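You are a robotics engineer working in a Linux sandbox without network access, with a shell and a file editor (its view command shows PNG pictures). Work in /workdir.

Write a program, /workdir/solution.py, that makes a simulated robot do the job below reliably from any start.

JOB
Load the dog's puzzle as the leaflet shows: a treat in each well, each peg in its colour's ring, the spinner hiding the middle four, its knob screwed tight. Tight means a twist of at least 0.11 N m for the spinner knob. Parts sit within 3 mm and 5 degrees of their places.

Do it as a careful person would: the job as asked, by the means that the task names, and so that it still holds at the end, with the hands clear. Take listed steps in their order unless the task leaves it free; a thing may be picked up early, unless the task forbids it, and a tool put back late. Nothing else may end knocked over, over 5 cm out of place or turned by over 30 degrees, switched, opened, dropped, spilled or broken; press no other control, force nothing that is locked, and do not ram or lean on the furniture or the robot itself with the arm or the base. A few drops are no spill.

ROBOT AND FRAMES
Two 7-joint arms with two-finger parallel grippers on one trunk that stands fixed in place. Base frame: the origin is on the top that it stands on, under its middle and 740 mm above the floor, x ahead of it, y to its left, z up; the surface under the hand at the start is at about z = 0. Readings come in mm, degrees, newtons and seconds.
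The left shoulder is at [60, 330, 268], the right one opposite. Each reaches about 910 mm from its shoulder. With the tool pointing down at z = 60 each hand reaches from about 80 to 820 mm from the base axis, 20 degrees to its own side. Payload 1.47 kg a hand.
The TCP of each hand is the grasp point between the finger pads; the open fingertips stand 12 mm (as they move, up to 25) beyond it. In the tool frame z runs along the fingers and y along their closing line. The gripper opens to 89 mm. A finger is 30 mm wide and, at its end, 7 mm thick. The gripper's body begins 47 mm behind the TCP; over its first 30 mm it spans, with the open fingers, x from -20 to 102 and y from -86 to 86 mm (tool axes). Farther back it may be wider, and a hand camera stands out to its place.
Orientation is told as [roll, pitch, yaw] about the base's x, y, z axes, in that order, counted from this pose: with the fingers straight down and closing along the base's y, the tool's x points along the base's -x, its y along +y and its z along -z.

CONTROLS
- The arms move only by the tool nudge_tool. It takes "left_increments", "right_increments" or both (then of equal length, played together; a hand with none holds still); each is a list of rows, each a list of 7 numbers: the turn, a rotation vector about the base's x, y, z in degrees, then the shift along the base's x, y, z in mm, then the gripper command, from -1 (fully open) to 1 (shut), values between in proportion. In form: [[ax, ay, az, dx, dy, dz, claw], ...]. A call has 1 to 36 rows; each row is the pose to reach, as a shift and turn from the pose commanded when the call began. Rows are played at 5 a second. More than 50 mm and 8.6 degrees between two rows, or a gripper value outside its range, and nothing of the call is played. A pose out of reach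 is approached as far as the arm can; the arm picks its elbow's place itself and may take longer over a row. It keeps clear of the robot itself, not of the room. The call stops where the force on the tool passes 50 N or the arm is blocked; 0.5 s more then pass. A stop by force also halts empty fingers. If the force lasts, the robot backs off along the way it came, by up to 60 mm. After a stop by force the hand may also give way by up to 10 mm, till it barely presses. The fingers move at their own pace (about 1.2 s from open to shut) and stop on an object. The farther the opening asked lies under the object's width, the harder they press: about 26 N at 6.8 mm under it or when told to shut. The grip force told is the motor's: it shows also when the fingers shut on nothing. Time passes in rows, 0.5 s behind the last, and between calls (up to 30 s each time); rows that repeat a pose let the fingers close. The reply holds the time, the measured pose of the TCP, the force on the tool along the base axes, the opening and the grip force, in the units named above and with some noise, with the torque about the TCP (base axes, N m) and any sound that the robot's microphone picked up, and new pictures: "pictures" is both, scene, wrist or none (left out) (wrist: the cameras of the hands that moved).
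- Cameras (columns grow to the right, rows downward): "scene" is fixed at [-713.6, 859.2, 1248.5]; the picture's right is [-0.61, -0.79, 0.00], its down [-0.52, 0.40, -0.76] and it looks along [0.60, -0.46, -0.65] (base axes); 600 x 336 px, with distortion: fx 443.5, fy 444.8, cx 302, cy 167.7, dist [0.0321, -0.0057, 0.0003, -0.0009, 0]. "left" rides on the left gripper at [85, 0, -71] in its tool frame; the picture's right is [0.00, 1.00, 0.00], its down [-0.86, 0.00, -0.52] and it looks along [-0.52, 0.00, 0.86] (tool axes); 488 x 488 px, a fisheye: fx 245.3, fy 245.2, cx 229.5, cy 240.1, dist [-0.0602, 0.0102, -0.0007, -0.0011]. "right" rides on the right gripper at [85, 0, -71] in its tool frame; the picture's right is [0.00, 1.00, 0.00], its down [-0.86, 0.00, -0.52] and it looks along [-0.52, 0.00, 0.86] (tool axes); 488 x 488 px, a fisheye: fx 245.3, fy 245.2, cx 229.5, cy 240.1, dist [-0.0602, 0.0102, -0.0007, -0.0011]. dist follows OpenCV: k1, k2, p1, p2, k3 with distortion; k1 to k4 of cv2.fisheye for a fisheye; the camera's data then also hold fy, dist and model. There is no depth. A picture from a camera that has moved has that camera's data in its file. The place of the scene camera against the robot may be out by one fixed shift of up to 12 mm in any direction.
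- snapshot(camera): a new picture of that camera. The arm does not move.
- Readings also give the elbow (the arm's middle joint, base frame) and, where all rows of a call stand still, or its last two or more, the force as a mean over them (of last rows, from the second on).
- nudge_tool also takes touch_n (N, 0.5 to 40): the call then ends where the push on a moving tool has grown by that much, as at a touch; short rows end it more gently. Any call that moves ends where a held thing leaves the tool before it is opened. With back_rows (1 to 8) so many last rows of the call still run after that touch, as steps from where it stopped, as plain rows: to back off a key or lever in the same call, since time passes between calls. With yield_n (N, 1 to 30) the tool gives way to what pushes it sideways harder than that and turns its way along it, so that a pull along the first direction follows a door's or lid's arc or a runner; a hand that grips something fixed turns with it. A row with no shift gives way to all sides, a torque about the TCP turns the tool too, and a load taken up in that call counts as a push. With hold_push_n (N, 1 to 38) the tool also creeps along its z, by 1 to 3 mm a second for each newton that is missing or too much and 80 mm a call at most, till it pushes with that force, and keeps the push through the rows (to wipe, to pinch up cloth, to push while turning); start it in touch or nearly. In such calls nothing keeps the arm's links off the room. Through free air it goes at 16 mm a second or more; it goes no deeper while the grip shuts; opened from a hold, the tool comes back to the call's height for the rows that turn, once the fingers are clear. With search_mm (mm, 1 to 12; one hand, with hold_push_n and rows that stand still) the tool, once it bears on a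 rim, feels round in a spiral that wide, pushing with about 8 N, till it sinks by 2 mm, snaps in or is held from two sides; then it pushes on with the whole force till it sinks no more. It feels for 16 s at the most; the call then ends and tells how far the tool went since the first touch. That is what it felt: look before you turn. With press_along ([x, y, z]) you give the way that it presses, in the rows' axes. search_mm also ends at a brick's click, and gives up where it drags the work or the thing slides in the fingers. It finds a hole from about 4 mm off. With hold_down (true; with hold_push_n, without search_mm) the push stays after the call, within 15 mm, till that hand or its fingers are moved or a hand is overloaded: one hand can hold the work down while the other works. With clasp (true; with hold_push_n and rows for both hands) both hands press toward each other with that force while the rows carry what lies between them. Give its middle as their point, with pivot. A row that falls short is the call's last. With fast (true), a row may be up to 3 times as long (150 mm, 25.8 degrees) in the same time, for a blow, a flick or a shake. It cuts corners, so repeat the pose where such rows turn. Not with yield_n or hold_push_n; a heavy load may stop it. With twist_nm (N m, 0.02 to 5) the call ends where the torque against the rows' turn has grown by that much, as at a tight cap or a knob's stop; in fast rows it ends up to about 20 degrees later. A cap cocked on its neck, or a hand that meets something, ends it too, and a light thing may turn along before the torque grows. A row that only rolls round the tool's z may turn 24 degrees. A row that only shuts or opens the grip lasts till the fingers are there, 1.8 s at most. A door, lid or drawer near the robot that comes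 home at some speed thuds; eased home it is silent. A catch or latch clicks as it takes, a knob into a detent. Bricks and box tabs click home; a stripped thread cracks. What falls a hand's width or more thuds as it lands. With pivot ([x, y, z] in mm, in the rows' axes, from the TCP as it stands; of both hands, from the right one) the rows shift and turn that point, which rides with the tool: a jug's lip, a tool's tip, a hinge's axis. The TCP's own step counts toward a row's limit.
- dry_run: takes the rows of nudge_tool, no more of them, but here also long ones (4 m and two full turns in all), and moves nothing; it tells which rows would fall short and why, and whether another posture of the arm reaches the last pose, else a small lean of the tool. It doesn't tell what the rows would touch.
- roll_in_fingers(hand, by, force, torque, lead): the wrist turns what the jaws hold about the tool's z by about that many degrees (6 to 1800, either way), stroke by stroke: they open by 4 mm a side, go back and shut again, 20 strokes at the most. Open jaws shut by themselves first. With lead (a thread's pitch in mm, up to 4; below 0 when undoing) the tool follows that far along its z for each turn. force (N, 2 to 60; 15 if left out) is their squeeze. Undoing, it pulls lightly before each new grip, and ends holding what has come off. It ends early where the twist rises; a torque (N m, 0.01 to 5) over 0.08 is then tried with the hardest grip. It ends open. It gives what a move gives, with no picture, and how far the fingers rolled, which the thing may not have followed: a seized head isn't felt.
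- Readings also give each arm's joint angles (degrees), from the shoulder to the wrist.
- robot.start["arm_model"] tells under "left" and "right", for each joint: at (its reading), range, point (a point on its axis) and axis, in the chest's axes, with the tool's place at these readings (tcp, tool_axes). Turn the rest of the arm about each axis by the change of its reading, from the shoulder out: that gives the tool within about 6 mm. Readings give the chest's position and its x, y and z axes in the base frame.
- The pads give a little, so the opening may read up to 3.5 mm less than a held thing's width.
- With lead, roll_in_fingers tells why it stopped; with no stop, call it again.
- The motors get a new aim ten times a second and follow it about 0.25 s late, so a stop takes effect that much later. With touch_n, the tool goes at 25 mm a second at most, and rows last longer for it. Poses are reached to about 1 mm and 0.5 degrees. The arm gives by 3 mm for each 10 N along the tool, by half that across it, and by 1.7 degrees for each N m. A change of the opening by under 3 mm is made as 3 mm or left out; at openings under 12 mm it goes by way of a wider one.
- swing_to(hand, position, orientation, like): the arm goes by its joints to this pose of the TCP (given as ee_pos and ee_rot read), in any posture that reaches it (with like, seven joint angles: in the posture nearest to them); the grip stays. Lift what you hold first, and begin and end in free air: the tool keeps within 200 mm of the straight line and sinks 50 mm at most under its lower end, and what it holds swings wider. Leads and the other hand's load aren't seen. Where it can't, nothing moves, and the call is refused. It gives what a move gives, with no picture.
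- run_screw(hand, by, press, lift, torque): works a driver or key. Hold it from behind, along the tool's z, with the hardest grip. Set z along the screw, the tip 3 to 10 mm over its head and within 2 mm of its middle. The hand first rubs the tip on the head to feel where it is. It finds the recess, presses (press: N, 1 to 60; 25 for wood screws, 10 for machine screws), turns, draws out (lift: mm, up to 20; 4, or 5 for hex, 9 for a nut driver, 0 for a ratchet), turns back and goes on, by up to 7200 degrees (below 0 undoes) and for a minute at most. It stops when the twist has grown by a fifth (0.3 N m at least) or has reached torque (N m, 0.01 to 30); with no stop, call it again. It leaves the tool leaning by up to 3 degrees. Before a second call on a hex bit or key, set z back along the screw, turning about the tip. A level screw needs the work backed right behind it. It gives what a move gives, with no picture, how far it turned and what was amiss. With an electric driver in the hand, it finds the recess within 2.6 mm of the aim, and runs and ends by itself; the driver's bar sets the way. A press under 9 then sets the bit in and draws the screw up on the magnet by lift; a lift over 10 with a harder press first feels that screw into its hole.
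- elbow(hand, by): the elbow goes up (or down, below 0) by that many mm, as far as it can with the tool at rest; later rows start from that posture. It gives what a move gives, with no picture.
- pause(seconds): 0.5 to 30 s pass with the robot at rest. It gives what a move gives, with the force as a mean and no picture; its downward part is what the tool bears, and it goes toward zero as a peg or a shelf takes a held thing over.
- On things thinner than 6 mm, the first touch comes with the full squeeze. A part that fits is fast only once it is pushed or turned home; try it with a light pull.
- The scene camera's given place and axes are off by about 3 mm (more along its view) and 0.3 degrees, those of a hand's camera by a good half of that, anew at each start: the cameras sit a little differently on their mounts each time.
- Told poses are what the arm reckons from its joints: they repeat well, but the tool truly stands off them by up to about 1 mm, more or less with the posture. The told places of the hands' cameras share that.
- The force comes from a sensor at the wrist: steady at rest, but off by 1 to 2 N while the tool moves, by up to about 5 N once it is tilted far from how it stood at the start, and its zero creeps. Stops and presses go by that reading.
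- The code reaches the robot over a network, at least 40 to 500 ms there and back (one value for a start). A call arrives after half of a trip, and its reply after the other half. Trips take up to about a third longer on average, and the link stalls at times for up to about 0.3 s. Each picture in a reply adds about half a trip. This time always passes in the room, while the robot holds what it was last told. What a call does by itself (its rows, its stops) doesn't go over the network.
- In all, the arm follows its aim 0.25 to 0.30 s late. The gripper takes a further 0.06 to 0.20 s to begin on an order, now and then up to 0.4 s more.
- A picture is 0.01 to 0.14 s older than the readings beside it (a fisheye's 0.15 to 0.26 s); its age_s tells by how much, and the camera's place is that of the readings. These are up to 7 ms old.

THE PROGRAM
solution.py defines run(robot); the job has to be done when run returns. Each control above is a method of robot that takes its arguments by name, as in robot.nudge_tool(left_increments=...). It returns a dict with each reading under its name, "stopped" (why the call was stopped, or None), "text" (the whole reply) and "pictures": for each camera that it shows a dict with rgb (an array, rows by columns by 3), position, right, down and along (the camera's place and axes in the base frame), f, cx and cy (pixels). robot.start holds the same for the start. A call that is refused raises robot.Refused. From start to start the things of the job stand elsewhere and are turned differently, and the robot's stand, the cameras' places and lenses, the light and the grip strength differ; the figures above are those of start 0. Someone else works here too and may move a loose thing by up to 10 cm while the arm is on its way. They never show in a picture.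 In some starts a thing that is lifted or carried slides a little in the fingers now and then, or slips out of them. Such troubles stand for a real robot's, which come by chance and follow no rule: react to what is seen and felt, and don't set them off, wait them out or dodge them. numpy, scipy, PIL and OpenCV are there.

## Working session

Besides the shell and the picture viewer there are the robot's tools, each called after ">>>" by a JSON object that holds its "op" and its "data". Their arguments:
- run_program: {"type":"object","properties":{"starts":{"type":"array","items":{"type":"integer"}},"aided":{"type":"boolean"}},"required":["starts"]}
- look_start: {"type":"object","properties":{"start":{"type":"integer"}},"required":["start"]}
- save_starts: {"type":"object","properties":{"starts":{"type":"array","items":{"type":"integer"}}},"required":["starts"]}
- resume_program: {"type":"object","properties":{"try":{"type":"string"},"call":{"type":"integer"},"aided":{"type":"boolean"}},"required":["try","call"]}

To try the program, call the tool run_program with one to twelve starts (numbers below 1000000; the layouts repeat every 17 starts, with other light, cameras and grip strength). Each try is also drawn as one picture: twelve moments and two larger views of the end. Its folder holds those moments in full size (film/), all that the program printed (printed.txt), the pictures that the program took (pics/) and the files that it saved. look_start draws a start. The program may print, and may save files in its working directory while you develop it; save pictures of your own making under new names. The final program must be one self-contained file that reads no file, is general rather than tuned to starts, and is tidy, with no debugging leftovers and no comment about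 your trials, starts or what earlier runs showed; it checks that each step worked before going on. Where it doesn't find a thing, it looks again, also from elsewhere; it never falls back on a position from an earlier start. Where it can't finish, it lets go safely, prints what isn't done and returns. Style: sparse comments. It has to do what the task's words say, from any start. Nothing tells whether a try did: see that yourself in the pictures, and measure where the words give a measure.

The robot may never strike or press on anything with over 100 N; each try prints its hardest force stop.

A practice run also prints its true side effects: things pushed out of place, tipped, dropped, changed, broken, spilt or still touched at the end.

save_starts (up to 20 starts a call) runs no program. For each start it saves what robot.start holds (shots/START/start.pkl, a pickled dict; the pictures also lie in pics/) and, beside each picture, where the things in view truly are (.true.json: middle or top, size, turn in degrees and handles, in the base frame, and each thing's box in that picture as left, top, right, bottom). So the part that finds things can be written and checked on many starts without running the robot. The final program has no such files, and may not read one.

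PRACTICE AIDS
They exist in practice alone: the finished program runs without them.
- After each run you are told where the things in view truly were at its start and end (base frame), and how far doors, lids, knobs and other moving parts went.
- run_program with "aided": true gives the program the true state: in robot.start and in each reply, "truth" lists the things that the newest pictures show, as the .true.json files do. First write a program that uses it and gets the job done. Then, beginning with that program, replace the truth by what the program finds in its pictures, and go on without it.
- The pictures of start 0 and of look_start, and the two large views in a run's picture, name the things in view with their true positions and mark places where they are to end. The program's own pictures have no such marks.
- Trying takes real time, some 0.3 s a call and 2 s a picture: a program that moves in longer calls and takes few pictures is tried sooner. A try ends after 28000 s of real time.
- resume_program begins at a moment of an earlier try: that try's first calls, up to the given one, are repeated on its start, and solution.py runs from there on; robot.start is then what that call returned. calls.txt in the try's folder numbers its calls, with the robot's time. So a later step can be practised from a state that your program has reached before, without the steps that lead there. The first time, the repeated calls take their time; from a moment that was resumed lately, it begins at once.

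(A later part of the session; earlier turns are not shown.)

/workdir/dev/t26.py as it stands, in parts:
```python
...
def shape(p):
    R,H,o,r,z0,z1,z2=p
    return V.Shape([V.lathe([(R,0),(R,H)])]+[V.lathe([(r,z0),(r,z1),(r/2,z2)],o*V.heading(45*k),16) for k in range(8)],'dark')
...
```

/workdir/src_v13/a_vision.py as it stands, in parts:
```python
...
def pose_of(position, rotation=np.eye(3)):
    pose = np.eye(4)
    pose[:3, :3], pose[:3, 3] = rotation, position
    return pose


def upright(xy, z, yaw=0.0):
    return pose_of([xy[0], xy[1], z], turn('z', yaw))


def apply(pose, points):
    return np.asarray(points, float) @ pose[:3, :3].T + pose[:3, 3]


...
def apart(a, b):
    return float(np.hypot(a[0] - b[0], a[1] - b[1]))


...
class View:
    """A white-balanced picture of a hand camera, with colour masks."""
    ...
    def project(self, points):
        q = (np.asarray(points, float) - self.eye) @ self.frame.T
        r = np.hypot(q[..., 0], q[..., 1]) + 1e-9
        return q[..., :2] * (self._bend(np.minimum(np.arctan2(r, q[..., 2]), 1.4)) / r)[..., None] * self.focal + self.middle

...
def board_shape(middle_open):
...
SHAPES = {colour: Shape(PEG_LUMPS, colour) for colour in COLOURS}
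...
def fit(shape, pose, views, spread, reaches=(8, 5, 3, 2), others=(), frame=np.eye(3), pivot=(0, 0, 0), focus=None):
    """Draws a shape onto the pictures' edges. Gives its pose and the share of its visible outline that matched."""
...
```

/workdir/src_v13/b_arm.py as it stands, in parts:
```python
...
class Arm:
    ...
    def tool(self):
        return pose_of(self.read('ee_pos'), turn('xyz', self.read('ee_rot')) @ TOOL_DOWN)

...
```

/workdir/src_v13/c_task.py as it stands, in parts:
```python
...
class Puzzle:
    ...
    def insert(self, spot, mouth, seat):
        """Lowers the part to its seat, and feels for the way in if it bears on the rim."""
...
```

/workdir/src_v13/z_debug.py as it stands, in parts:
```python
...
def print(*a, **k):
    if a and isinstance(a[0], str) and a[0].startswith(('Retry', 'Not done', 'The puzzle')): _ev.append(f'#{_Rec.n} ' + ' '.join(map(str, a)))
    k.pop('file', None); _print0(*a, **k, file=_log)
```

>>> {"op": "run_program", "data": {"starts": [229,230,231,232,233,234,235,236,237,238,239,240]}}

```text
start 229: the program ran to its end; ended at 748 s after 402 calls; force stops 0; side effects: none; picture: runs/062_start229/film.png
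truly, at the start (base frame, mm): dog puzzle board middle [352.0, 10.0, 39.0], turned -170.0 degrees; dog treat middle [301.0, 478.0, 12.0], turned -123.0 degrees; dog treat middle [268.0, 434.0, 12.0], turned -123.0 degrees; dog treat middle [239.0, 384.0, 12.0], turned -123.0 degrees; dog treat middle [204.0, 336.0, 12.0], turned -123.0 degrees; dog treat middle [348.0, 445.0, 12.0], turned -123.0 degrees; dog treat middle [316.0, 401.0, 12.0], turned -123.0 degrees; dog treat middle [288.0, 353.0, 12.0], turned -123.0 degrees; dog treat middle [254.0, 306.0, 12.0], turned -123.0 degrees; puzzle peg middle [361.0, -342.0, 26.0], turned -42.0 degrees; puzzle peg middle [239.0, -167.0, 26.0], turned -55.0 degrees; puzzle peg middle [308.0, -250.0, 26.0], turned 14.0 degrees; puzzle peg middle [381.0, -211.0, 26.0], turned -72.0 degrees; clover spinner middle [495.0, 304.0, 14.0], turned 6.0 degrees; spinner knob middle [168.0, -225.0, 10.0], turned 66.0 degrees; leaflet middle [651.0, 6.0, 133.0], turned -85.0 degrees
truly, at the end (base frame, mm): dog puzzle board middle [352.0, 10.0, 39.0], turned -170.0 degrees; dog treat middle [454.0, 80.0, 16.0], turned 71.0 degrees; dog treat middle [250.0, -61.0, 16.0], turned -84.0 degrees; puzzle peg middle [472.0, -22.0, 52.0], turned 135.0 degrees; puzzle peg middle [250.0, -61.0, 52.0], turned 157.0 degrees; puzzle peg middle [455.0, 81.0, 52.0], turned 42.0 degrees; puzzle peg middle [232.0, 41.0, 52.0], turned -52.0 degrees; clover spinner middle [352.0, 10.0, 50.0], turned -80.0 degrees; spinner knob middle [352.0, 10.0, 75.0], turned 159.0 degrees; treat tin middle [277.0, 392.0, 5.0], turned -123.0 degrees; can of pet food middle [705.0, -505.0, 55.0], turned -115.0 degrees
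Retrying: it is not in the fingers
The puzzle is loaded.

start 230: the program ran to its end; ended at 734 s after 361 calls; force stops 0; side effects: none; picture: runs/062_start230/film.png
truly, at the start (base frame, mm): dog puzzle board middle [333.0, -16.0, 39.0], turned -95.0 degrees; dog treat middle [317.0, 446.0, 12.0], turned -115.0 degrees; dog treat middle [290.0, 397.0, 12.0], turned -115.0 degrees; dog treat middle [270.0, 343.0, 12.0], turned -115.0 degrees; dog treat middle [241.0, 291.0, 12.0], turned -115.0 degrees; dog treat middle [369.0, 420.0, 12.0], turned -115.0 degrees; dog treat middle [343.0, 371.0, 12.0], turned -115.0 degrees; dog treat middle [322.0, 320.0, 12.0], turned -115.0 degrees; dog treat middle [295.0, 268.0, 12.0], turned -115.0 degrees; puzzle peg middle [422.0, -257.0, 26.0], turned -172.0 degrees; puzzle peg middle [252.0, -238.0, 26.0], turned 44.0 degrees; puzzle peg middle [320.0, -406.0, 26.0], turned -54.0 degrees; puzzle peg middle [504.0, -160.0, 26.0], turned -132.0 degrees; clover spinner middle [536.0, 376.0, 14.0], turned 177.0 degrees; spinner knob middle [528.0, -296.0, 10.0], turned 5.0 degrees; treat tin middle [306.0, 357.0, 5.0], turned -115.0 degrees
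truly, at the end (base frame, mm): dog puzzle board middle [333.0, -16.0, 39.0], turned -95.0 degrees; dog treat middle [272.0, -123.0, 16.0], turned 69.0 degrees; dog treat middle [395.0, 92.0, 16.0], turned 108.0 degrees; dog treat middle [293.0, 102.0, 16.0], turned -141.0 degrees; puzzle peg middle [395.0, 93.0, 52.0], turned -63.0 degrees; puzzle peg middle [375.0, -132.0, 52.0], turned 136.0 degrees; puzzle peg middle [292.0, 101.0, 52.0], turned -126.0 degrees; puzzle peg middle [271.0, -123.0, 52.0], turned 137.0 degrees; clover spinner middle [333.0, -15.0, 50.0], turned 85.0 degrees; spinner knob middle [333.0, -16.0, 75.0], turned 49.0 degrees; treat tin middle [306.0, 357.0, 5.0], turned -115.0 degrees; dog lead middle [695.0, 476.0, 11.0], turned -75.0 degrees; can of pet food middle [705.0, -555.0, 55.0], turned -115.0 degrees
Retrying: not where it was
The puzzle is loaded.

start 231: the program ran to its end; ended at 666 s after 334 calls; force stops 0; side effects: none; picture: runs/062_start231/film.png
truly, at the start (base frame, mm): dog puzzle board middle [340.0, 35.0, 39.0], turned -90.0 degrees; dog treat middle [289.0, 419.0, 12.0], turned -88.0 degrees; dog treat middle [286.0, 364.0, 12.0], turned -88.0 degrees; dog treat middle [292.0, 307.0, 12.0], turned -88.0 degrees; dog treat middle [290.0, 247.0, 12.0], turned -88.0 degrees; dog treat middle [346.0, 419.0, 12.0], turned -88.0 degrees; dog treat middle [345.0, 364.0, 12.0], turned -88.0 degrees; dog treat middle [349.0, 309.0, 12.0], turned -88.0 degrees; dog treat middle [349.0, 251.0, 12.0], turned -88.0 degrees; puzzle peg middle [133.0, -84.0, 26.0], turned 169.0 degrees; puzzle peg middle [152.0, 0.0, 26.0], turned -46.0 degrees; puzzle peg middle [328.0, -184.0, 26.0],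 turned -9.0 degrees; puzzle peg middle [507.0, 54.0, 26.0], turned -38.0 degrees; clover spinner middle [510.0, 316.0, 14.0], turned -85.0 degrees; spinner knob middle [511.0, -98.0, 10.0], turned 38.0 degrees; leaflet middle [674.0, -79.0, 133.0], turned -89.0 degrees
truly, at the end (base frame, mm): dog puzzle board middle [340.0, 35.0, 39.0], turned -90.0 degrees; puzzle peg middle [392.0, 148.0, 52.0], turned 0.0 degrees; puzzle peg middle [392.0, -77.0, 52.0], turned 138.0 degrees; puzzle peg middle [288.0, 149.0, 52.0], turned -125.0 degrees; puzzle peg middle [288.0, -78.0, 52.0], turned 82.0 degrees; clover spinner middle [340.0, 35.0, 50.0], turned -90.0 degrees; spinner knob middle [340.0, 35.0, 75.0], turned -154.0 degrees; treat tin middle [318.0, 335.0, 5.0], turned -88.0 degrees; can of pet food middle [705.0, -505.0, 55.0], turned -115.0 degrees
The puzzle is loaded.

start 232: the program ran to its end; ended at 611 s after 348 calls; force stops 0; side effects: none; picture: runs/062_start232/film.png
truly, at the start (base frame, mm): dog puzzle board middle [345.0, -256.0, 39.0], turned -91.0 degrees; dog treat middle [134.0, 121.0, 12.0], turned -62.0 degrees; dog treat middle [157.0, 71.0, 12.0], turned -62.0 degrees; dog treat middle [188.0, 22.0, 12.0], turned -62.0 degrees; dog treat middle [213.0, -32.0, 12.0], turned -62.0 degrees; dog treat middle [186.0, 147.0, 12.0], turned -62.0 degrees; dog treat middle [209.0, 97.0, 12.0], turned -62.0 degrees; dog treat middle [238.0, 50.0, 12.0], turned -62.0 degrees; dog treat middle [263.0, -2.0, 12.0], turned -62.0 degrees; puzzle peg middle [426.0, -542.0, 26.0], turned -6.0 degrees; puzzle peg middle [310.0, -481.0, 26.0], turned -131.0 degrees; puzzle peg middle [164.0, -261.0, 26.0], turned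 -141.0 degrees; puzzle peg middle [514.0, -233.0, 26.0], turned 37.0 degrees; clover spinner middle [540.0, 54.0, 14.0], turned -179.0 degrees; spinner knob middle [540.0, -369.0, 10.0], turned 145.0 degrees; leaflet middle [684.0, -265.0, 133.0], turned -90.0 degrees
truly, at the end (base frame, mm): dog puzzle board middle [345.0, -256.0, 39.0], turned -91.0 degrees; dog treat middle [398.0, -143.0, 16.0], turned -60.0 degrees; dog treat middle [396.0, -369.0, 16.0], turned -18.0 degrees; dog treat middle [312.0, -288.0, 16.0], turned 177.0 degrees; dog treat middle [378.0, -224.0, 16.0], turned -94.0 degrees; dog treat middle [295.0, -141.0, 16.0], turned -102.0 degrees; dog treat middle [292.0, -368.0, 16.0], turned -143.0 degrees; dog treat middle [313.0, -223.0, 16.0], turned 155.0 degrees; dog treat middle [377.0, -289.0, 16.0], turned -71.0 degrees; puzzle peg middle [398.0, -144.0, 52.0], turned -147.0 degrees; puzzle peg middle [396.0, -370.0, 52.0], turned 35.0 degrees; puzzle peg middle [295.0, -142.0, 52.0], turned 130.0 degrees; puzzle peg middle [292.0, -368.0, 52.0], turned -44.0 degrees; clover spinner middle [346.0, -256.0, 50.0], turned 179.0 degrees; spinner knob middle [345.0, -256.0, 75.0], turned -44.0 degrees; fruit hopper middle [260.0, 675.0, 23.0], turned -90.0 degrees
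The puzzle is loaded.

start 233: the program ran to its end; ended at 752 s after 378 calls; force stops 0; side effects: none; picture: runs/062_start233/film.png
truly, at the start (base frame, mm): dog puzzle board middle [290.0, 35.0, 39.0], turned -90.0 degrees; dog treat middle [169.0, 480.0, 12.0], turned -76.0 degrees; dog treat middle [179.0, 426.0, 12.0], turned -76.0 degrees; dog treat middle [197.0, 371.0, 12.0], turned -76.0 degrees; dog treat middle [207.0, 312.0, 12.0], turned -76.0 degrees; dog treat middle [226.0, 493.0, 12.0], turned -76.0 degrees; dog treat middle [236.0, 439.0, 12.0], turned -76.0 degrees; dog treat middle [252.0, 386.0, 12.0], turned -76.0 degrees; dog treat middle [264.0, 329.0, 12.0], turned -76.0 degrees; puzzle peg middle [305.0, -198.0, 26.0], turned 96.0 degrees; puzzle peg middle [328.0, -321.0, 26.0], turned 162.0 degrees; puzzle peg middle [87.0, -109.0, 26.0], turned -99.0 degrees; puzzle peg middle [457.0, -45.0, 26.0], turned 173.0 degrees; clover spinner middle [429.0, 332.0, 14.0], turned -117.0 degrees; leaflet middle [634.0, 35.0, 133.0], turned -90.0 degrees; fruit hopper middle [210.0, 975.0, 23.0], turned -90.0 degrees
truly, at the end (base frame, mm): dog puzzle board middle [290.0, 35.0, 39.0], turned -90.0 degrees; dog treat middle [342.0, 147.0, 16.0], turned -173.0 degrees; puzzle peg middle [341.0, -78.0, 52.0], turned 142.0 degrees; puzzle peg middle [238.0, 148.0, 52.0], turned 142.0 degrees; puzzle peg middle [237.0, -79.0, 52.0], turned -90.0 degrees; clover spinner middle [289.0, 35.0, 50.0], turned -180.0 degrees; spinner knob middle [290.0, 35.0, 75.0], turned -70.0 degrees; treat tin middle [216.0, 404.0, 5.0], turned -76.0 degrees; can of pet food middle [655.0, -505.0, 55.0], turned -115.0 degrees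; dog lead middle [645.0, 526.0, 11.0], turned -75.0 degrees; can of pet food middle [685.0, -395.0, 55.0], turned -80.0 degrees
The puzzle is loaded.

start 234: the program ran to its end; ended at 674 s after 349 calls; force stops 0; side effects: none; picture: runs/062_start234/film.png
truly, at the start (base frame, mm): dog puzzle board middle [275.0, -14.0, 39.0], turned -93.0 degrees; dog treat middle [214.0, 414.0, 12.0], turned -81.0 degrees; dog treat middle [218.0, 359.0, 12.0], turned -81.0 degrees; dog treat middle [231.0, 302.0, 12.0], turned -81.0 degrees; dog treat middle [236.0, 243.0, 12.0], turned -81.0 degrees; dog treat middle [271.0, 421.0, 12.0], turned -81.0 degrees; dog treat middle [276.0, 366.0, 12.0], turned -81.0 degrees; dog treat middle [287.0, 312.0, 12.0], turned -81.0 degrees; dog treat middle [294.0, 254.0, 12.0], turned -81.0 degrees; puzzle peg middle [300.0, -352.0, 26.0], turned 140.0 degrees; puzzle peg middle [143.0, -223.0, 26.0], turned 21.0 degrees; puzzle peg middle [487.0, -87.0, 26.0], turned -72.0 degrees; puzzle peg middle [486.0, 10.0, 26.0], turned 176.0 degrees; clover spinner middle [493.0, 381.0, 14.0], turned 73.0 degrees; spinner knob middle [422.0, -243.0, 10.0], turned 24.0 degrees; leaflet middle [684.0, -25.0, 133.0], turned -92.0 degrees
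truly, at the end (base frame, mm): dog puzzle board middle [275.0, -14.0, 39.0], turned -93.0 degrees; dog treat middle [334.0, 95.0, 16.0], turned 174.0 degrees; puzzle peg middle [332.0, 97.0, 52.0], turned -157.0 degrees; puzzle peg middle [321.0, -130.0, 52.0], turned 72.0 degrees; puzzle peg middle [229.0, 101.0, 52.0], turned 140.0 degrees; puzzle peg middle [217.0, -125.0, 52.0], turned -48.0 degrees; clover spinner middle [275.0, -14.0, 50.0], turned -3.0 degrees; spinner knob middle [275.0, -14.0, 75.0], turned 84.0 degrees; treat tin middle [253.0, 334.0, 5.0], turned -81.0 degrees; can of pet food middle [705.0, -505.0, 55.0], turned -115.0 degrees
The puzzle is loaded.

start 235: the program ran to its end; ended at 693 s after 373 calls; force stops 0; side effects: none; picture: runs/062_start235/film.png
truly, at the start (base frame, mm): dog puzzle board middle [313.0, 28.0, 39.0], turned -17.0 degrees; dog treat middle [249.0, 465.0, 12.0], turned -101.0 degrees; dog treat middle [235.0, 412.0, 12.0], turned -101.0 degrees; dog treat middle [228.0, 354.0, 12.0], turned -101.0 degrees; dog treat middle [213.0, 297.0, 12.0], turned -101.0 degrees; dog treat middle [306.0, 452.0, 12.0], turned -101.0 degrees; dog treat middle [292.0, 399.0, 12.0], turned -101.0 degrees; dog treat middle [284.0, 344.0, 12.0], turned -101.0 degrees; dog treat middle [271.0, 288.0, 12.0], turned -101.0 degrees; puzzle peg middle [457.0, -229.0, 26.0], turned -85.0 degrees; puzzle peg middle [180.0, -193.0, 26.0], turned -146.0 degrees; puzzle peg middle [305.0, -248.0, 26.0], turned -153.0 degrees; puzzle peg middle [88.0, -235.0, 26.0], turned 124.0 degrees; clover spinner middle [461.0, 405.0, 14.0], turned 114.0 degrees; spinner knob middle [282.0, -394.0, 10.0], turned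 95.0 degrees; leaflet middle [632.0, -53.0, 133.0], turned -85.0 degrees
truly, at the end (base frame, mm): dog puzzle board middle [313.0, 28.0, 39.0], turned -17.0 degrees; dog treat middle [436.0, 44.0, 16.0], turned 95.0 degrees; dog treat middle [190.0, 13.0, 16.0], turned -114.0 degrees; dog treat middle [221.0, 111.0, 16.0], turned -168.0 degrees; puzzle peg middle [221.0, 111.0, 52.0], turned 101.0 degrees; puzzle peg middle [436.0, 44.0, 52.0], turned 6.0 degrees; puzzle peg middle [190.0, 13.0, 52.0], turned 129.0 degrees; puzzle peg middle [405.0, -55.0, 52.0], turned 158.0 degrees; clover spinner middle [313.0, 28.0, 50.0], turned 73.0 degrees; spinner knob middle [313.0, 28.0, 75.0], turned 153.0 degrees; treat tin middle [260.0, 376.0, 5.0], turned -101.0 degrees; can of pet food middle [705.0, -505.0, 55.0], turned -115.0 degrees
The puzzle is loaded.

start 236: the program ran to its end; ended at 688 s after 358 calls; force stops 0; side effects: none; picture: runs/062_start236/film.png
truly, at the start (base frame, mm): dog puzzle board middle [386.0, 58.0, 39.0], turned -14.0 degrees; dog treat middle [267.0, 443.0, 12.0], turned -110.0 degrees; dog treat middle [245.0, 392.0, 12.0], turned -110.0 degrees; dog treat middle [229.0, 336.0, 12.0], turned -110.0 degrees; dog treat middle [206.0, 282.0, 12.0], turned -110.0 degrees; dog treat middle [321.0, 422.0, 12.0], turned -110.0 degrees; dog treat middle [300.0, 371.0, 12.0], turned -110.0 degrees; dog treat middle [284.0, 318.0, 12.0], turned -110.0 degrees; dog treat middle [262.0, 264.0, 12.0], turned -110.0 degrees; puzzle peg middle [531.0, -308.0, 26.0], turned 81.0 degrees; puzzle peg middle [360.0, -177.0, 26.0], turned -35.0 degrees; puzzle peg middle [444.0, -189.0, 26.0], turned 44.0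 degrees; puzzle peg middle [227.0, -234.0, 26.0], turned -60.0 degrees; clover spinner middle [461.0, 280.0, 14.0], turned 17.0 degrees; spinner knob middle [492.0, -119.0, 10.0], turned 62.0 degrees; treat tin middle [264.0, 353.0, 5.0], turned -110.0 degrees
truly, at the end (base frame, mm): dog puzzle board middle [386.0, 59.0, 39.0], turned -14.0 degrees; dog treat middle [289.0, 136.0, 16.0], turned -162.0 degrees; puzzle peg middle [289.0, 136.0, 52.0], turned -98.0 degrees; puzzle peg middle [508.0, 83.0, 52.0], turned 176.0 degrees; puzzle peg middle [264.0, 35.0, 52.0], turned -138.0 degrees; puzzle peg middle [484.0, -19.0, 52.0], turned -146.0 degrees; clover spinner middle [386.0, 59.0, 50.0], turned -14.0 degrees; spinner knob middle [386.0, 59.0, 75.0], turned -122.0 degrees; treat tin middle [264.0, 353.0, 5.0], turned -110.0 degrees; can of pet food middle [705.0, -505.0, 55.0], turned -115.0 degrees
Retrying: not where it was
The puzzle is loaded.

start 237: the program ran to its end; ended at 671 s after 369 calls; force stops 0; side effects: none; picture: runs/062_start237/film.png
truly, at the start (base frame, mm): dog puzzle board middle [280.0, 40.0, 39.0], turned 82.0 degrees; dog treat middle [257.0, 456.0, 12.0], turned -113.0 degrees; dog treat middle [232.0, 407.0, 12.0], turned -113.0 degrees; dog treat middle [213.0, 352.0, 12.0], turned -113.0 degrees; dog treat middle [186.0, 299.0, 12.0], turned -113.0 degrees; dog treat middle [310.0, 431.0, 12.0], turned -113.0 degrees; dog treat middle [285.0, 382.0, 12.0], turned -113.0 degrees; dog treat middle [266.0, 330.0, 12.0], turned -113.0 degrees; dog treat middle [241.0, 278.0, 12.0], turned -113.0 degrees; puzzle peg middle [419.0, -420.0, 26.0], turned -78.0 degrees; puzzle peg middle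 [491.0, -23.0, 26.0], turned -146.0 degrees; puzzle peg middle [461.0, -130.0, 26.0], turned 121.0 degrees; puzzle peg middle [344.0, -392.0, 26.0], turned 40.0 degrees; clover spinner middle [502.0, 360.0, 14.0], turned 120.0 degrees; spinner knob middle [361.0, -287.0, 10.0], turned 151.0 degrees; leaflet middle [656.0, 16.0, 133.0], turned -95.0 degrees
truly, at the end (base frame, mm): dog puzzle board middle [280.0, 40.0, 39.0], turned 82.0 degrees; dog treat middle [213.0, -65.0, 16.0], turned -112.0 degrees; dog treat middle [347.0, 145.0, 16.0], turned 126.0 degrees; dog treat middle [244.0, 160.0, 16.0], turned -124.0 degrees; puzzle peg middle [212.0, -65.0, 52.0], turned 87.0 degrees; puzzle peg middle [244.0, 160.0, 52.0], turned 37.0 degrees; puzzle peg middle [316.0, -79.0, 52.0], turned 69.0 degrees; puzzle peg middle [347.0, 144.0, 52.0], turned 111.0 degrees; clover spinner middle [279.0, 40.0, 50.0], turned 82.0 degrees; spinner knob middle [280.0, 40.0, 75.0], turned -138.0 degrees; treat tin middle [249.0, 366.0, 5.0], turned -113.0 degrees; can of pet food middle [705.0, -505.0, 55.0], turned -115.0 degrees
Retrying: not where it was
The puzzle is loaded.

start 238: the program ran to its end; ended at 722 s after 385 calls; force stops 0; side effects: none; picture: runs/062_start238/film.png
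truly, at the start (base frame, mm): dog puzzle board middle [252.0, 41.0, 39.0], turned -49.0 degrees; dog treat middle [284.0, 495.0, 12.0], turned -109.0 degrees; dog treat middle [262.0, 444.0, 12.0], turned -109.0 degrees; dog treat middle [247.0, 389.0, 12.0], turned -109.0 degrees; dog treat middle [224.0, 334.0, 12.0], turned -109.0 degrees; dog treat middle [338.0, 474.0, 12.0], turned -109.0 degrees; dog treat middle [317.0, 424.0, 12.0], turned -109.0 degrees; dog treat middle [301.0, 370.0, 12.0], turned -109.0 degrees; dog treat middle [280.0, 316.0, 12.0], turned -109.0 degrees; puzzle peg middle [464.0, -251.0, 26.0], turned 29.0 degrees; puzzle peg middle [452.0, -402.0, 26.0], turned 115.0 degrees; puzzle peg middle [484.0, -85.0, 26.0], turned -34.0 degrees; puzzle peg middle [278.0, -251.0, 26.0], turned 19.0 degrees; clover spinner middle [599.0, 267.0, 14.0], turned -105.0 degrees; spinner knob middle [113.0, -229.0, 10.0], turned 98.0 degrees; leaflet middle [651.0, -55.0, 133.0], turned -84.0 degrees
truly, at the end (base frame, mm): dog puzzle board middle [252.0, 41.0, 39.0], turned -49.0 degrees; dog treat middle [139.0, 93.0, 16.0], turned -140.0 degrees; dog treat middle [216.0, 159.0, 16.0], turned -176.0 degrees; puzzle peg middle [218.0, 160.0, 52.0], turned 91.0 degrees; puzzle peg middle [365.0, -11.0, 52.0], turned 132.0 degrees; puzzle peg middle [140.0, 92.0, 52.0], turned -145.0 degrees; puzzle peg middle [286.0, -78.0, 52.0], turned -32.0 degrees; clover spinner middle [252.0, 40.0, 50.0], turned -139.0 degrees; spinner knob middle [252.0, 41.0, 75.0], turned -136.0 degrees; treat tin middle [281.0, 405.0, 5.0], turned -109.0 degrees; can of pet food middle [705.0, -505.0, 55.0], turned -115.0 degrees
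The puzzle is loaded.

start 239: the program ran to its end; ended at 726 s after 377 calls; force stops 0; side effects: none; picture: runs/062_start239/film.png
truly, at the start (base frame, mm): dog puzzle board middle [268.0, -50.0, 39.0], turned -104.0 degrees; dog treat middle [178.0, 405.0, 12.0], turned -88.0 degrees; dog treat middle [176.0, 350.0, 12.0], turned -88.0 degrees; dog treat middle [182.0, 292.0, 12.0], turned -88.0 degrees; dog treat middle [180.0, 232.0, 12.0], turned -88.0 degrees; dog treat middle [236.0, 405.0, 12.0], turned -88.0 degrees; dog treat middle [234.0, 350.0, 12.0], turned -88.0 degrees; dog treat middle [239.0, 295.0, 12.0], turned -88.0 degrees; dog treat middle [239.0, 237.0, 12.0], turned -88.0 degrees; puzzle peg middle [213.0, -304.0, 26.0], turned -113.0 degrees; puzzle peg middle [481.0, 39.0, 26.0], turned -64.0 degrees; puzzle peg middle [482.0, -107.0, 26.0], turned -99.0 degrees; puzzle peg middle [471.0, -217.0, 26.0], turned -150.0 degrees; clover spinner middle [407.0, 369.0, 14.0], turned -166.0 degrees; spinner knob middle [339.0, -306.0, 10.0], turned 97.0 degrees; leaflet middle [634.0, -15.0, 133.0], turned -90.0 degrees
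truly, at the end (base frame, mm): dog puzzle board middle [268.0, -50.0, 39.0], turned -104.0 degrees; dog treat middle [246.0, 72.0, 16.0], turned -133.0 degrees; dog treat middle [348.0, 45.0, 16.0], turned -159.0 degrees; puzzle peg middle [346.0, 47.0, 52.0], turned 54.0 degrees; puzzle peg middle [290.0, -172.0, 52.0], turned 109.0 degrees; puzzle peg middle [246.0, 72.0, 52.0], turned 150.0 degrees; puzzle peg middle [189.0, -146.0, 52.0], turned 106.0 degrees; clover spinner middle [268.0, -50.0, 50.0], turned 166.0 degrees; spinner knob middle [268.0, -50.0, 75.0], turned 180.0 degrees; treat tin middle [208.0, 320.0, 5.0], turned -88.0 degrees; can of pet food middle [655.0, -555.0, 55.0], turned -115.0 degrees; dog lead middle [645.0, 476.0, 11.0], turned -75.0 degrees; can of pet food middle [685.0, -445.0, 55.0], turned -80.0 degrees
Retrying: not where it was
The puzzle is loaded.

start 240: the program ran to its end; ended at 638 s after 349 calls; force stops 0; side effects: none; picture: runs/062_start240/film.png
truly, at the start (base frame, mm): dog puzzle board middle [234.0, -97.0, 39.0], turned 15.0 degrees; dog treat middle [202.0, 306.0, 12.0], turned -82.0 degrees; dog treat middle [205.0, 251.0, 12.0], turned -82.0 degrees; dog treat middle [217.0, 194.0, 12.0], turned -82.0 degrees; dog treat middle [221.0, 135.0, 12.0], turned -82.0 degrees; dog treat middle [259.0, 312.0, 12.0], turned -82.0 degrees; dog treat middle [263.0, 257.0, 12.0], turned -82.0 degrees; dog treat middle [273.0, 203.0, 12.0], turned -82.0 degrees; dog treat middle [279.0, 145.0, 12.0], turned -82.0 degrees; puzzle peg middle [533.0, -415.0, 26.0], turned 173.0 degrees; puzzle peg middle [267.0, -352.0, 26.0], turned -4.0 degrees; puzzle peg middle [450.0, -321.0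, 26.0], turned 91.0 degrees; puzzle peg middle [487.0, -192.0, 26.0], turned -50.0 degrees; clover spinner middle [464.0, 210.0, 14.0], turned -131.0 degrees; spinner knob middle [199.0, -305.0, 10.0], turned 91.0 degrees; treat tin middle [240.0, 225.0, 5.0], turned -82.0 degrees
truly, at the end (base frame, mm): dog puzzle board middle [234.0, -97.0, 39.0], turned 15.0 degrees; dog treat middle [330.0, -19.0, 16.0], turned 160.0 degrees; dog treat middle [138.0, -175.0, 16.0], turned -17.0 degrees; puzzle peg middle [112.0, -75.0, 52.0], turned 62.0 degrees; puzzle peg middle [331.0, -18.0, 52.0], turned 172.0 degrees; puzzle peg middle [138.0, -176.0, 52.0], turned 138.0 degrees; puzzle peg middle [357.0, -120.0, 52.0], turned -86.0 degrees; clover spinner middle [234.0, -97.0, 50.0], turned -166.0 degrees; spinner knob middle [234.0, -97.0, 75.0], turned -174.0 degrees; treat tin middle [240.0, 225.0, 5.0], turned -82.0 degrees; dog lead middle [695.0, 376.0, 11.0], turned -75.0 degrees
The puzzle is loaded.
```

```bash
cd /workdir/dev; python3 lastpics.py $(cd ../runs; ls -d 062_*); python3 midpics.py $(cd ../runs; ls -d 062_*); cat midpics.py; grep -n "CORNER_WELLS\s*=\|MIDDLE_WELLS\s*=\|PIT\|LEDGE =" ../src/a_vision.py | head -20
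```

```text
import sys,glob,re,json,cv2,numpy as np
sys.path.insert(0,'/workdir'); import final_v11 as S
tiles=[]
def pics(r): return sorted([f for f in glob.glob(f'/workdir/runs/{r}/pics/*.png') if 'scene' not in f], key=lambda s:int(re.findall(r'/(\d+)_[a-z]+\.png',s)[0]))
def tile(f,r):
    im=cv2.resize(cv2.imread(f)[:380],(390,304)); cv2.putText(im,r,(3,14),0,0.5,(0,255,255),1); tiles.append(im)
for r in sys.argv[1:]:
    if r.endswith('+'): tile(pics(r[:-1])[-2],r); continue
    st=[]; fs=pics(r)
    for f in fs:
        d=json.load(open(f[:-3]+'json')); d['rgb']=cv2.imread(f)[...,::-1].copy(); d.setdefault('f',d.get('fx'))
        dn,al=np.array(d['down']),np.array(d['along']); R=np.array([-.86*dn-.52*al,d['right'],-.52*dn+.86*al]).T
        v=S.View(d,np.zeros(6),S.pose_of(np.array(d['position'])-R@S.CAMERA_IN_TOOL,R),40)
        st.append((v.mask('orange').mean(),v.mask('wood').mean(),d['position'][2]))
        if st[-1][0]>0.05: break
    tile(fs[max(i for i in range(len(st)-1) if st[i][1]>0.15 and st[i][2]>185)],r)
while len(tiles)%4: tiles.append(0*tiles[0])
cv2.imwrite('/tmp/mid.png',np.vstack([np.hstack(tiles[i:i+4]) for i in range(0,len(tiles),4)]))
11:BOARD_TOP, LEDGE, PIT_FLOOR, POST_SHOULDER, POST_TOP = 36.0, 26.0, 7.0, 65.0, 77.0
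14:MIDDLE_WELLS = SIGNS * 32.9
15:CORNER_WELLS = SIGNS * np.array([113.0, 52.0])
400:        if any(apart(view.on_level(centre, PIT_FLOOR + 16), well) < 10 for well in wells):
422:    pose, match = fit(shape, upright(well, PIT_FLOOR), [view], (4, 4, 0, 0, 0, 0))
521:        return bottom > -3 and np.all(in_wells & (sunk[:, 2] > PIT_FLOOR + 5))
558:    flat, flat_match = fit(shape, upright(well, PIT_FLOOR), views, (4, 4, 0, 0, 0, 0), others=others)
559:    guesses = [pose_of(np.r_[well, PIT_FLOOR + 13.5] + turn('yz', [lean, azimuth]) @ [0, 0, shift - 8], turn('yz', [lean, azimuth]))
563:        return upright(flat[:2, 3], PIT_FLOOR)
```

View /tmp/m.png

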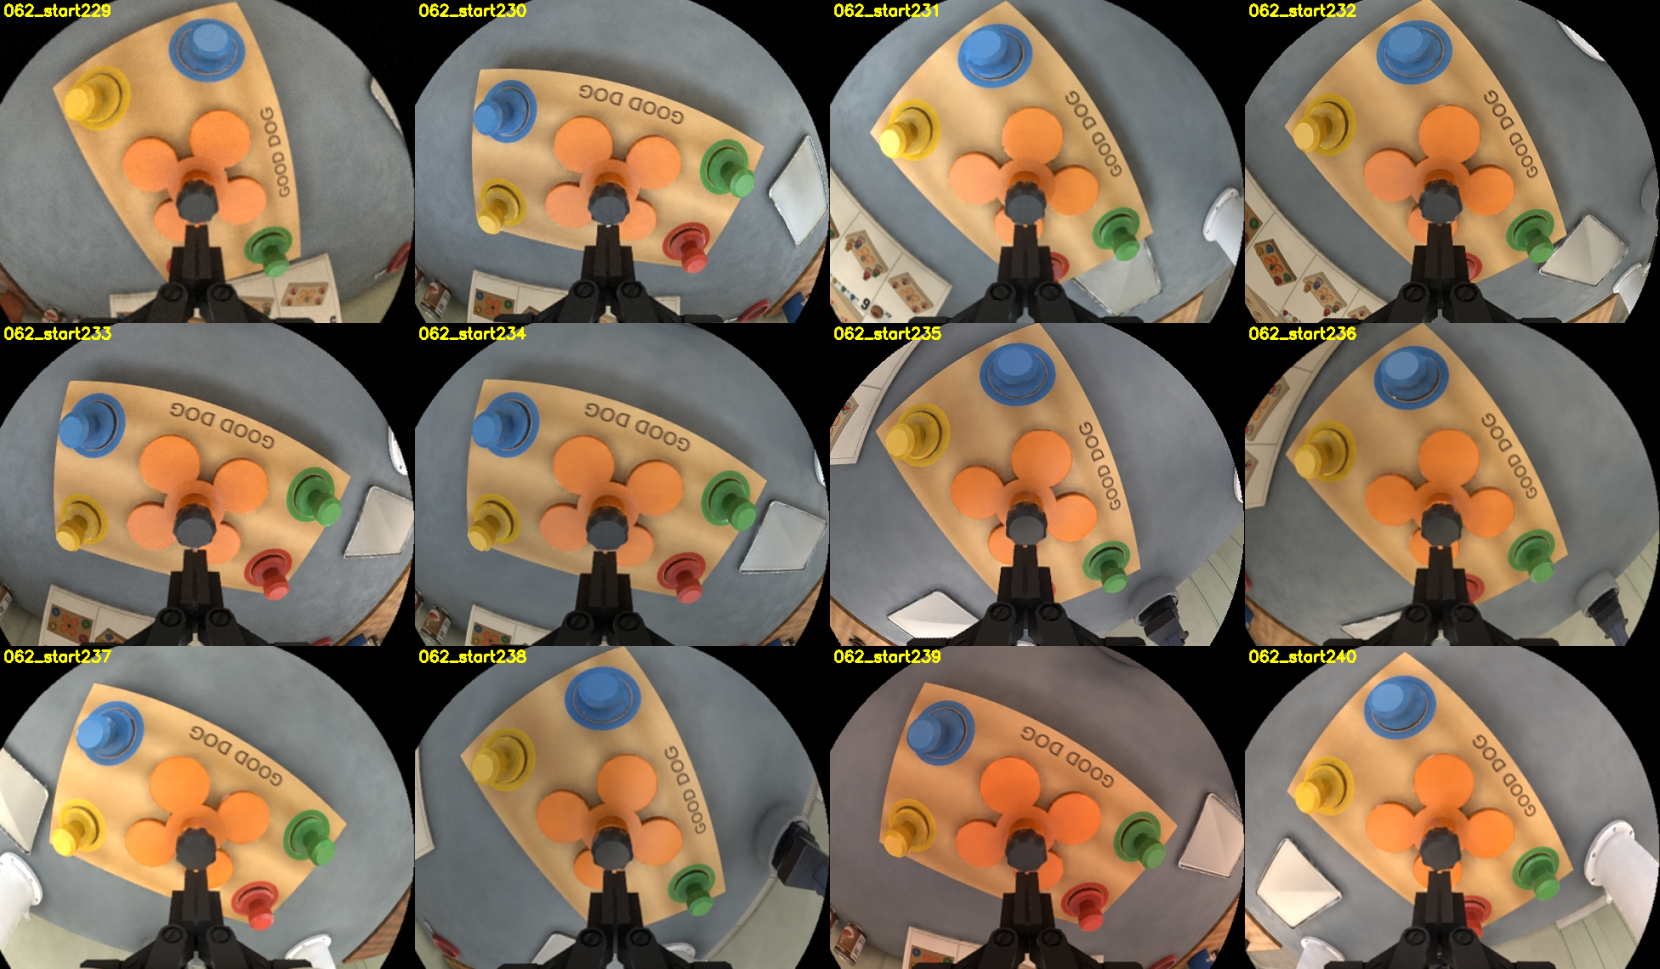

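View /tmp/mid.png

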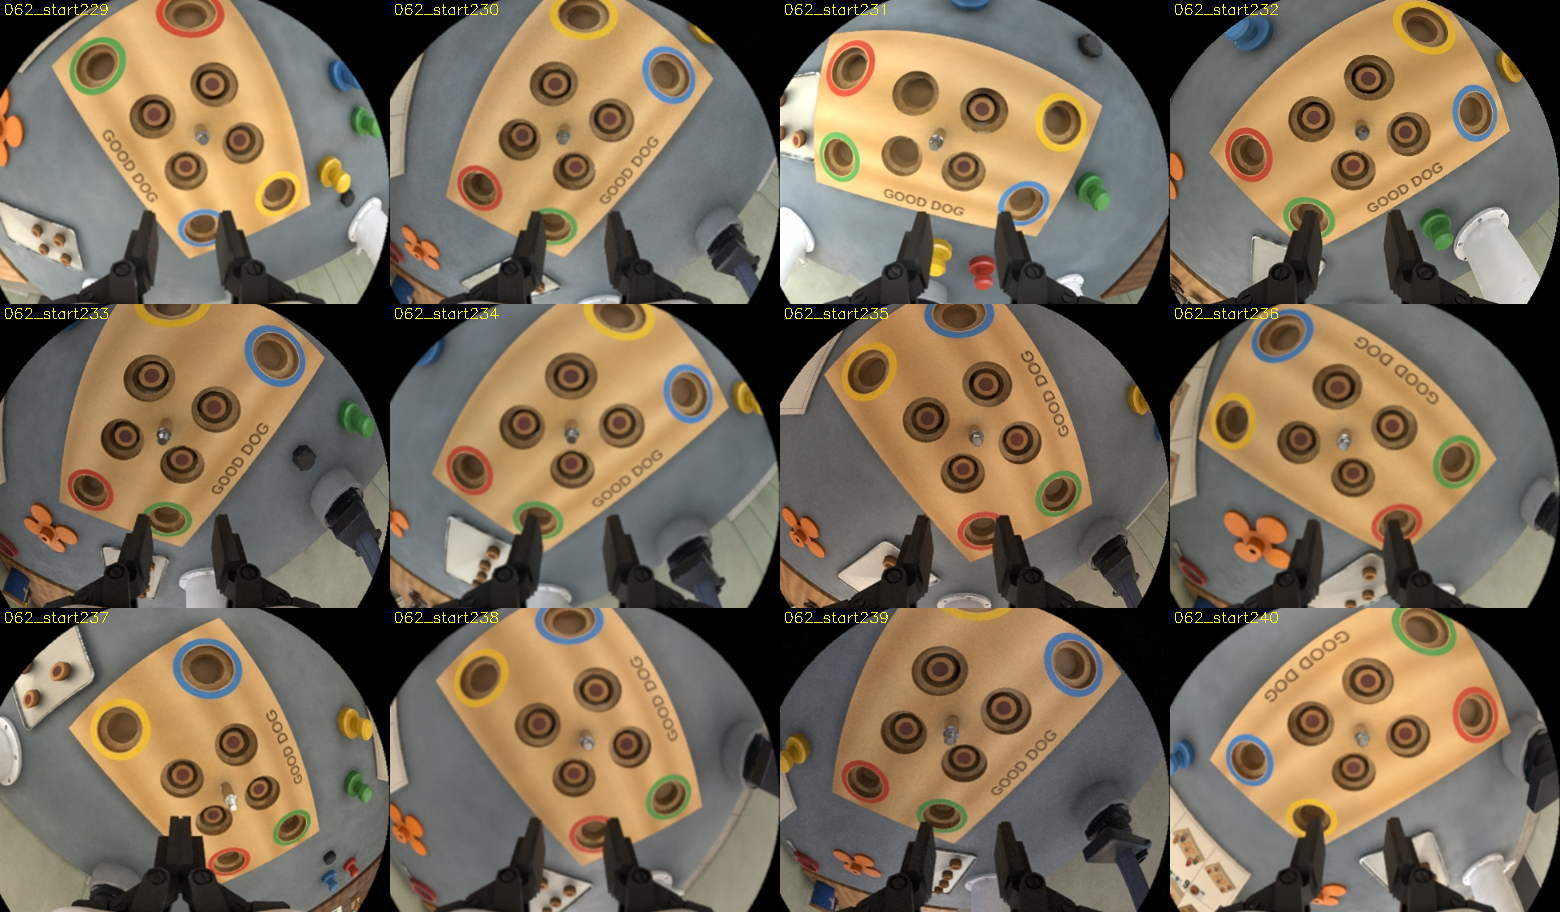

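```bash
cd /workdir/dev; cat > offs.py <<'EOF'
import sys,glob,re,json,cv2,numpy as np
sys.path.insert(0,'/workdir'); import final_v13 as S
np.set_printoptions(precision=1,suppress=True)
def pics(r): return sorted([f for f in glob.glob(f'/workdir/runs/{r}/pics/*.png') if 'scene' not in f], key=lambda s:int(re.findall(r'/(\d+)_[a-z]+\.png',s)[0]))
def view(f,mount=np.zeros(6)):
    d=json.load(open(f[:-3]+'json')); d['rgb']=cv2.imread(f)[...,::-1].copy(); d.setdefault('f',d.get('fx'))
    dn,al=np.array(d['down']),np.array(d['along']); R=np.array([-.86*dn-.52*al,d['right'],-.52*dn+.86*al]).T
    u,_,vt=np.linalg.svd(R); R=u@vt
    return S.View(d,mount,S.pose_of(np.array(d['position'])-R@S.CAMERA_IN_TOOL,R),40)
if __name__=='__main__':
    r=sys.argv[1]; B=S.upright((float(sys.argv[2]),float(sys.argv[3])),0,float(sys.argv[4])); xy=np.array(eval(sys.argv[5]))
    well=min(S.WELLS,key=lambda w:S.apart(S.apply(B,np.r_[w,0]),xy)); tiles=[]
    for f in pics(r)[-45:]:
        v=view(f)
        if S.apart(v.tool[:2,3],xy)>170 or v.tool[2,3]<70: continue
        b,m=S.fit(S.board_shape(False),B,[v],(8,8,3,0.5,0.5,4),focus=well)
        if m<0.6: continue
        c=S.apply(b,np.r_[well,0])
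        p,mm=S.fit(S.SHAPES['treat'],b@S.upright(well,S.PIT_FLOOR),[v],(4,4,0,0,0,0))
        o=(p[:3,3]-S.apply(b,np.r_[well,S.PIT_FLOOR]))[:2]
        print(f[-13:],v.tool[:3,3],'board',round(m,2),'treat',round(mm,2),o,round(np.linalg.norm(o),1))
        if mm>0.6:
            px=v.project(S.apply(b,np.r_[well,23])[None])[0].astype(int)
            im=cv2.copyMakeBorder(cv2.imread(f),60,60,60,60,0)[px[1]:px[1]+120,px[0]:px[0]+120]
            if im.shape[:2]==(120,120): tiles.append(cv2.resize(im,(300,300)))
    cv2.imwrite('/tmp/t.png',np.hstack(tiles[:5]))
EOF
python3 offs.py 062_start239 268 -50 -104 "(348,45)"
python3 - <<'EOF'
import sys; sys.path.insert(0,'/workdir/dev')
from offs import *
fs=pics('062_start231'); t=[]
for f in fs[18:40]:
    v=view(f)
    if v.tool[2,3]>130 and S.apart(v.tool[:2,3],(340,35))<70: im=cv2.resize(cv2.imread(f)[:380],(300,234)); cv2.putText(im,f[-13:],(3,14),0,0.5,(0,255,255),1); t.append(im)
a=np.hstack(t[:5]); b=cv2.imread('/tmp/t.png'); W=max(a.shape[1],b.shape[1])
cv2.imwrite('/tmp/m.png',np.vstack([cv2.copyMakeBorder(x,0,0,0,W-x.shape[1],0) for x in (a,b)]))
EOF
```

```text
/288_left.png [344.7  36.1 144.8] board 1.0 treat 0.23 [2.4 7.1] 7.5
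/290_left.png [343.4  38.2  72.2] board 0.82 treat 0.0 [0. 0.] 0.0
/295_left.png [343.   38.  145.2] board 1.0 treat 0.73 [ 1.6 -1.1] 2.0
/310_left.png [251.3  64.3 144.9] board 1.0 treat 0.78 [ 1.7 -1.5] 2.3
/312_left.png [250.   65.   71.8] board 0.81 treat 0.62 [ 1.9 -1. ] 2.1
/317_left.png [249.7  64.7 144.5] board 1.0 treat 0.75 [ 1.6 -1.5] 2.2
357_right.png [247.1  73.6 144.5] board 0.83 treat 0.75 [ 1.8 -1.7] 2.4
359_right.png [246.1  73.2  99.8] board 0.84 treat 0.76 [ 2.  -1.5] 2.5
363_right.png [245.8  73.1 144.5] board 0.94 treat 0.75 [ 1.7 -1.7] 2.4
370_right.png [480.6  40.3 144.3] board 0.93 treat 0.83 [ 0.8 -1.4] 1.6
373_right.png [480.8  39.9  86.5] board 0.94 treat 0.71 [ 0.7 -1.3] 1.5
406_right.png [344.3  47.1 144.3] board 0.86 treat 0.81 [ 2.  -1.8] 2.7
408_right.png [344.2  46.8  92.4] board 0.68 treat 0.18 [ 0.5 -0.3] 0.6
412_right.png [343.9  46.5 144.3] board 0.86 treat 0.1 [-4.1 -0.3] 4.1
419_right.png [267.3 -49.1 144.1] board 0.84 treat 0.0 [0. 0.] 0.0
```

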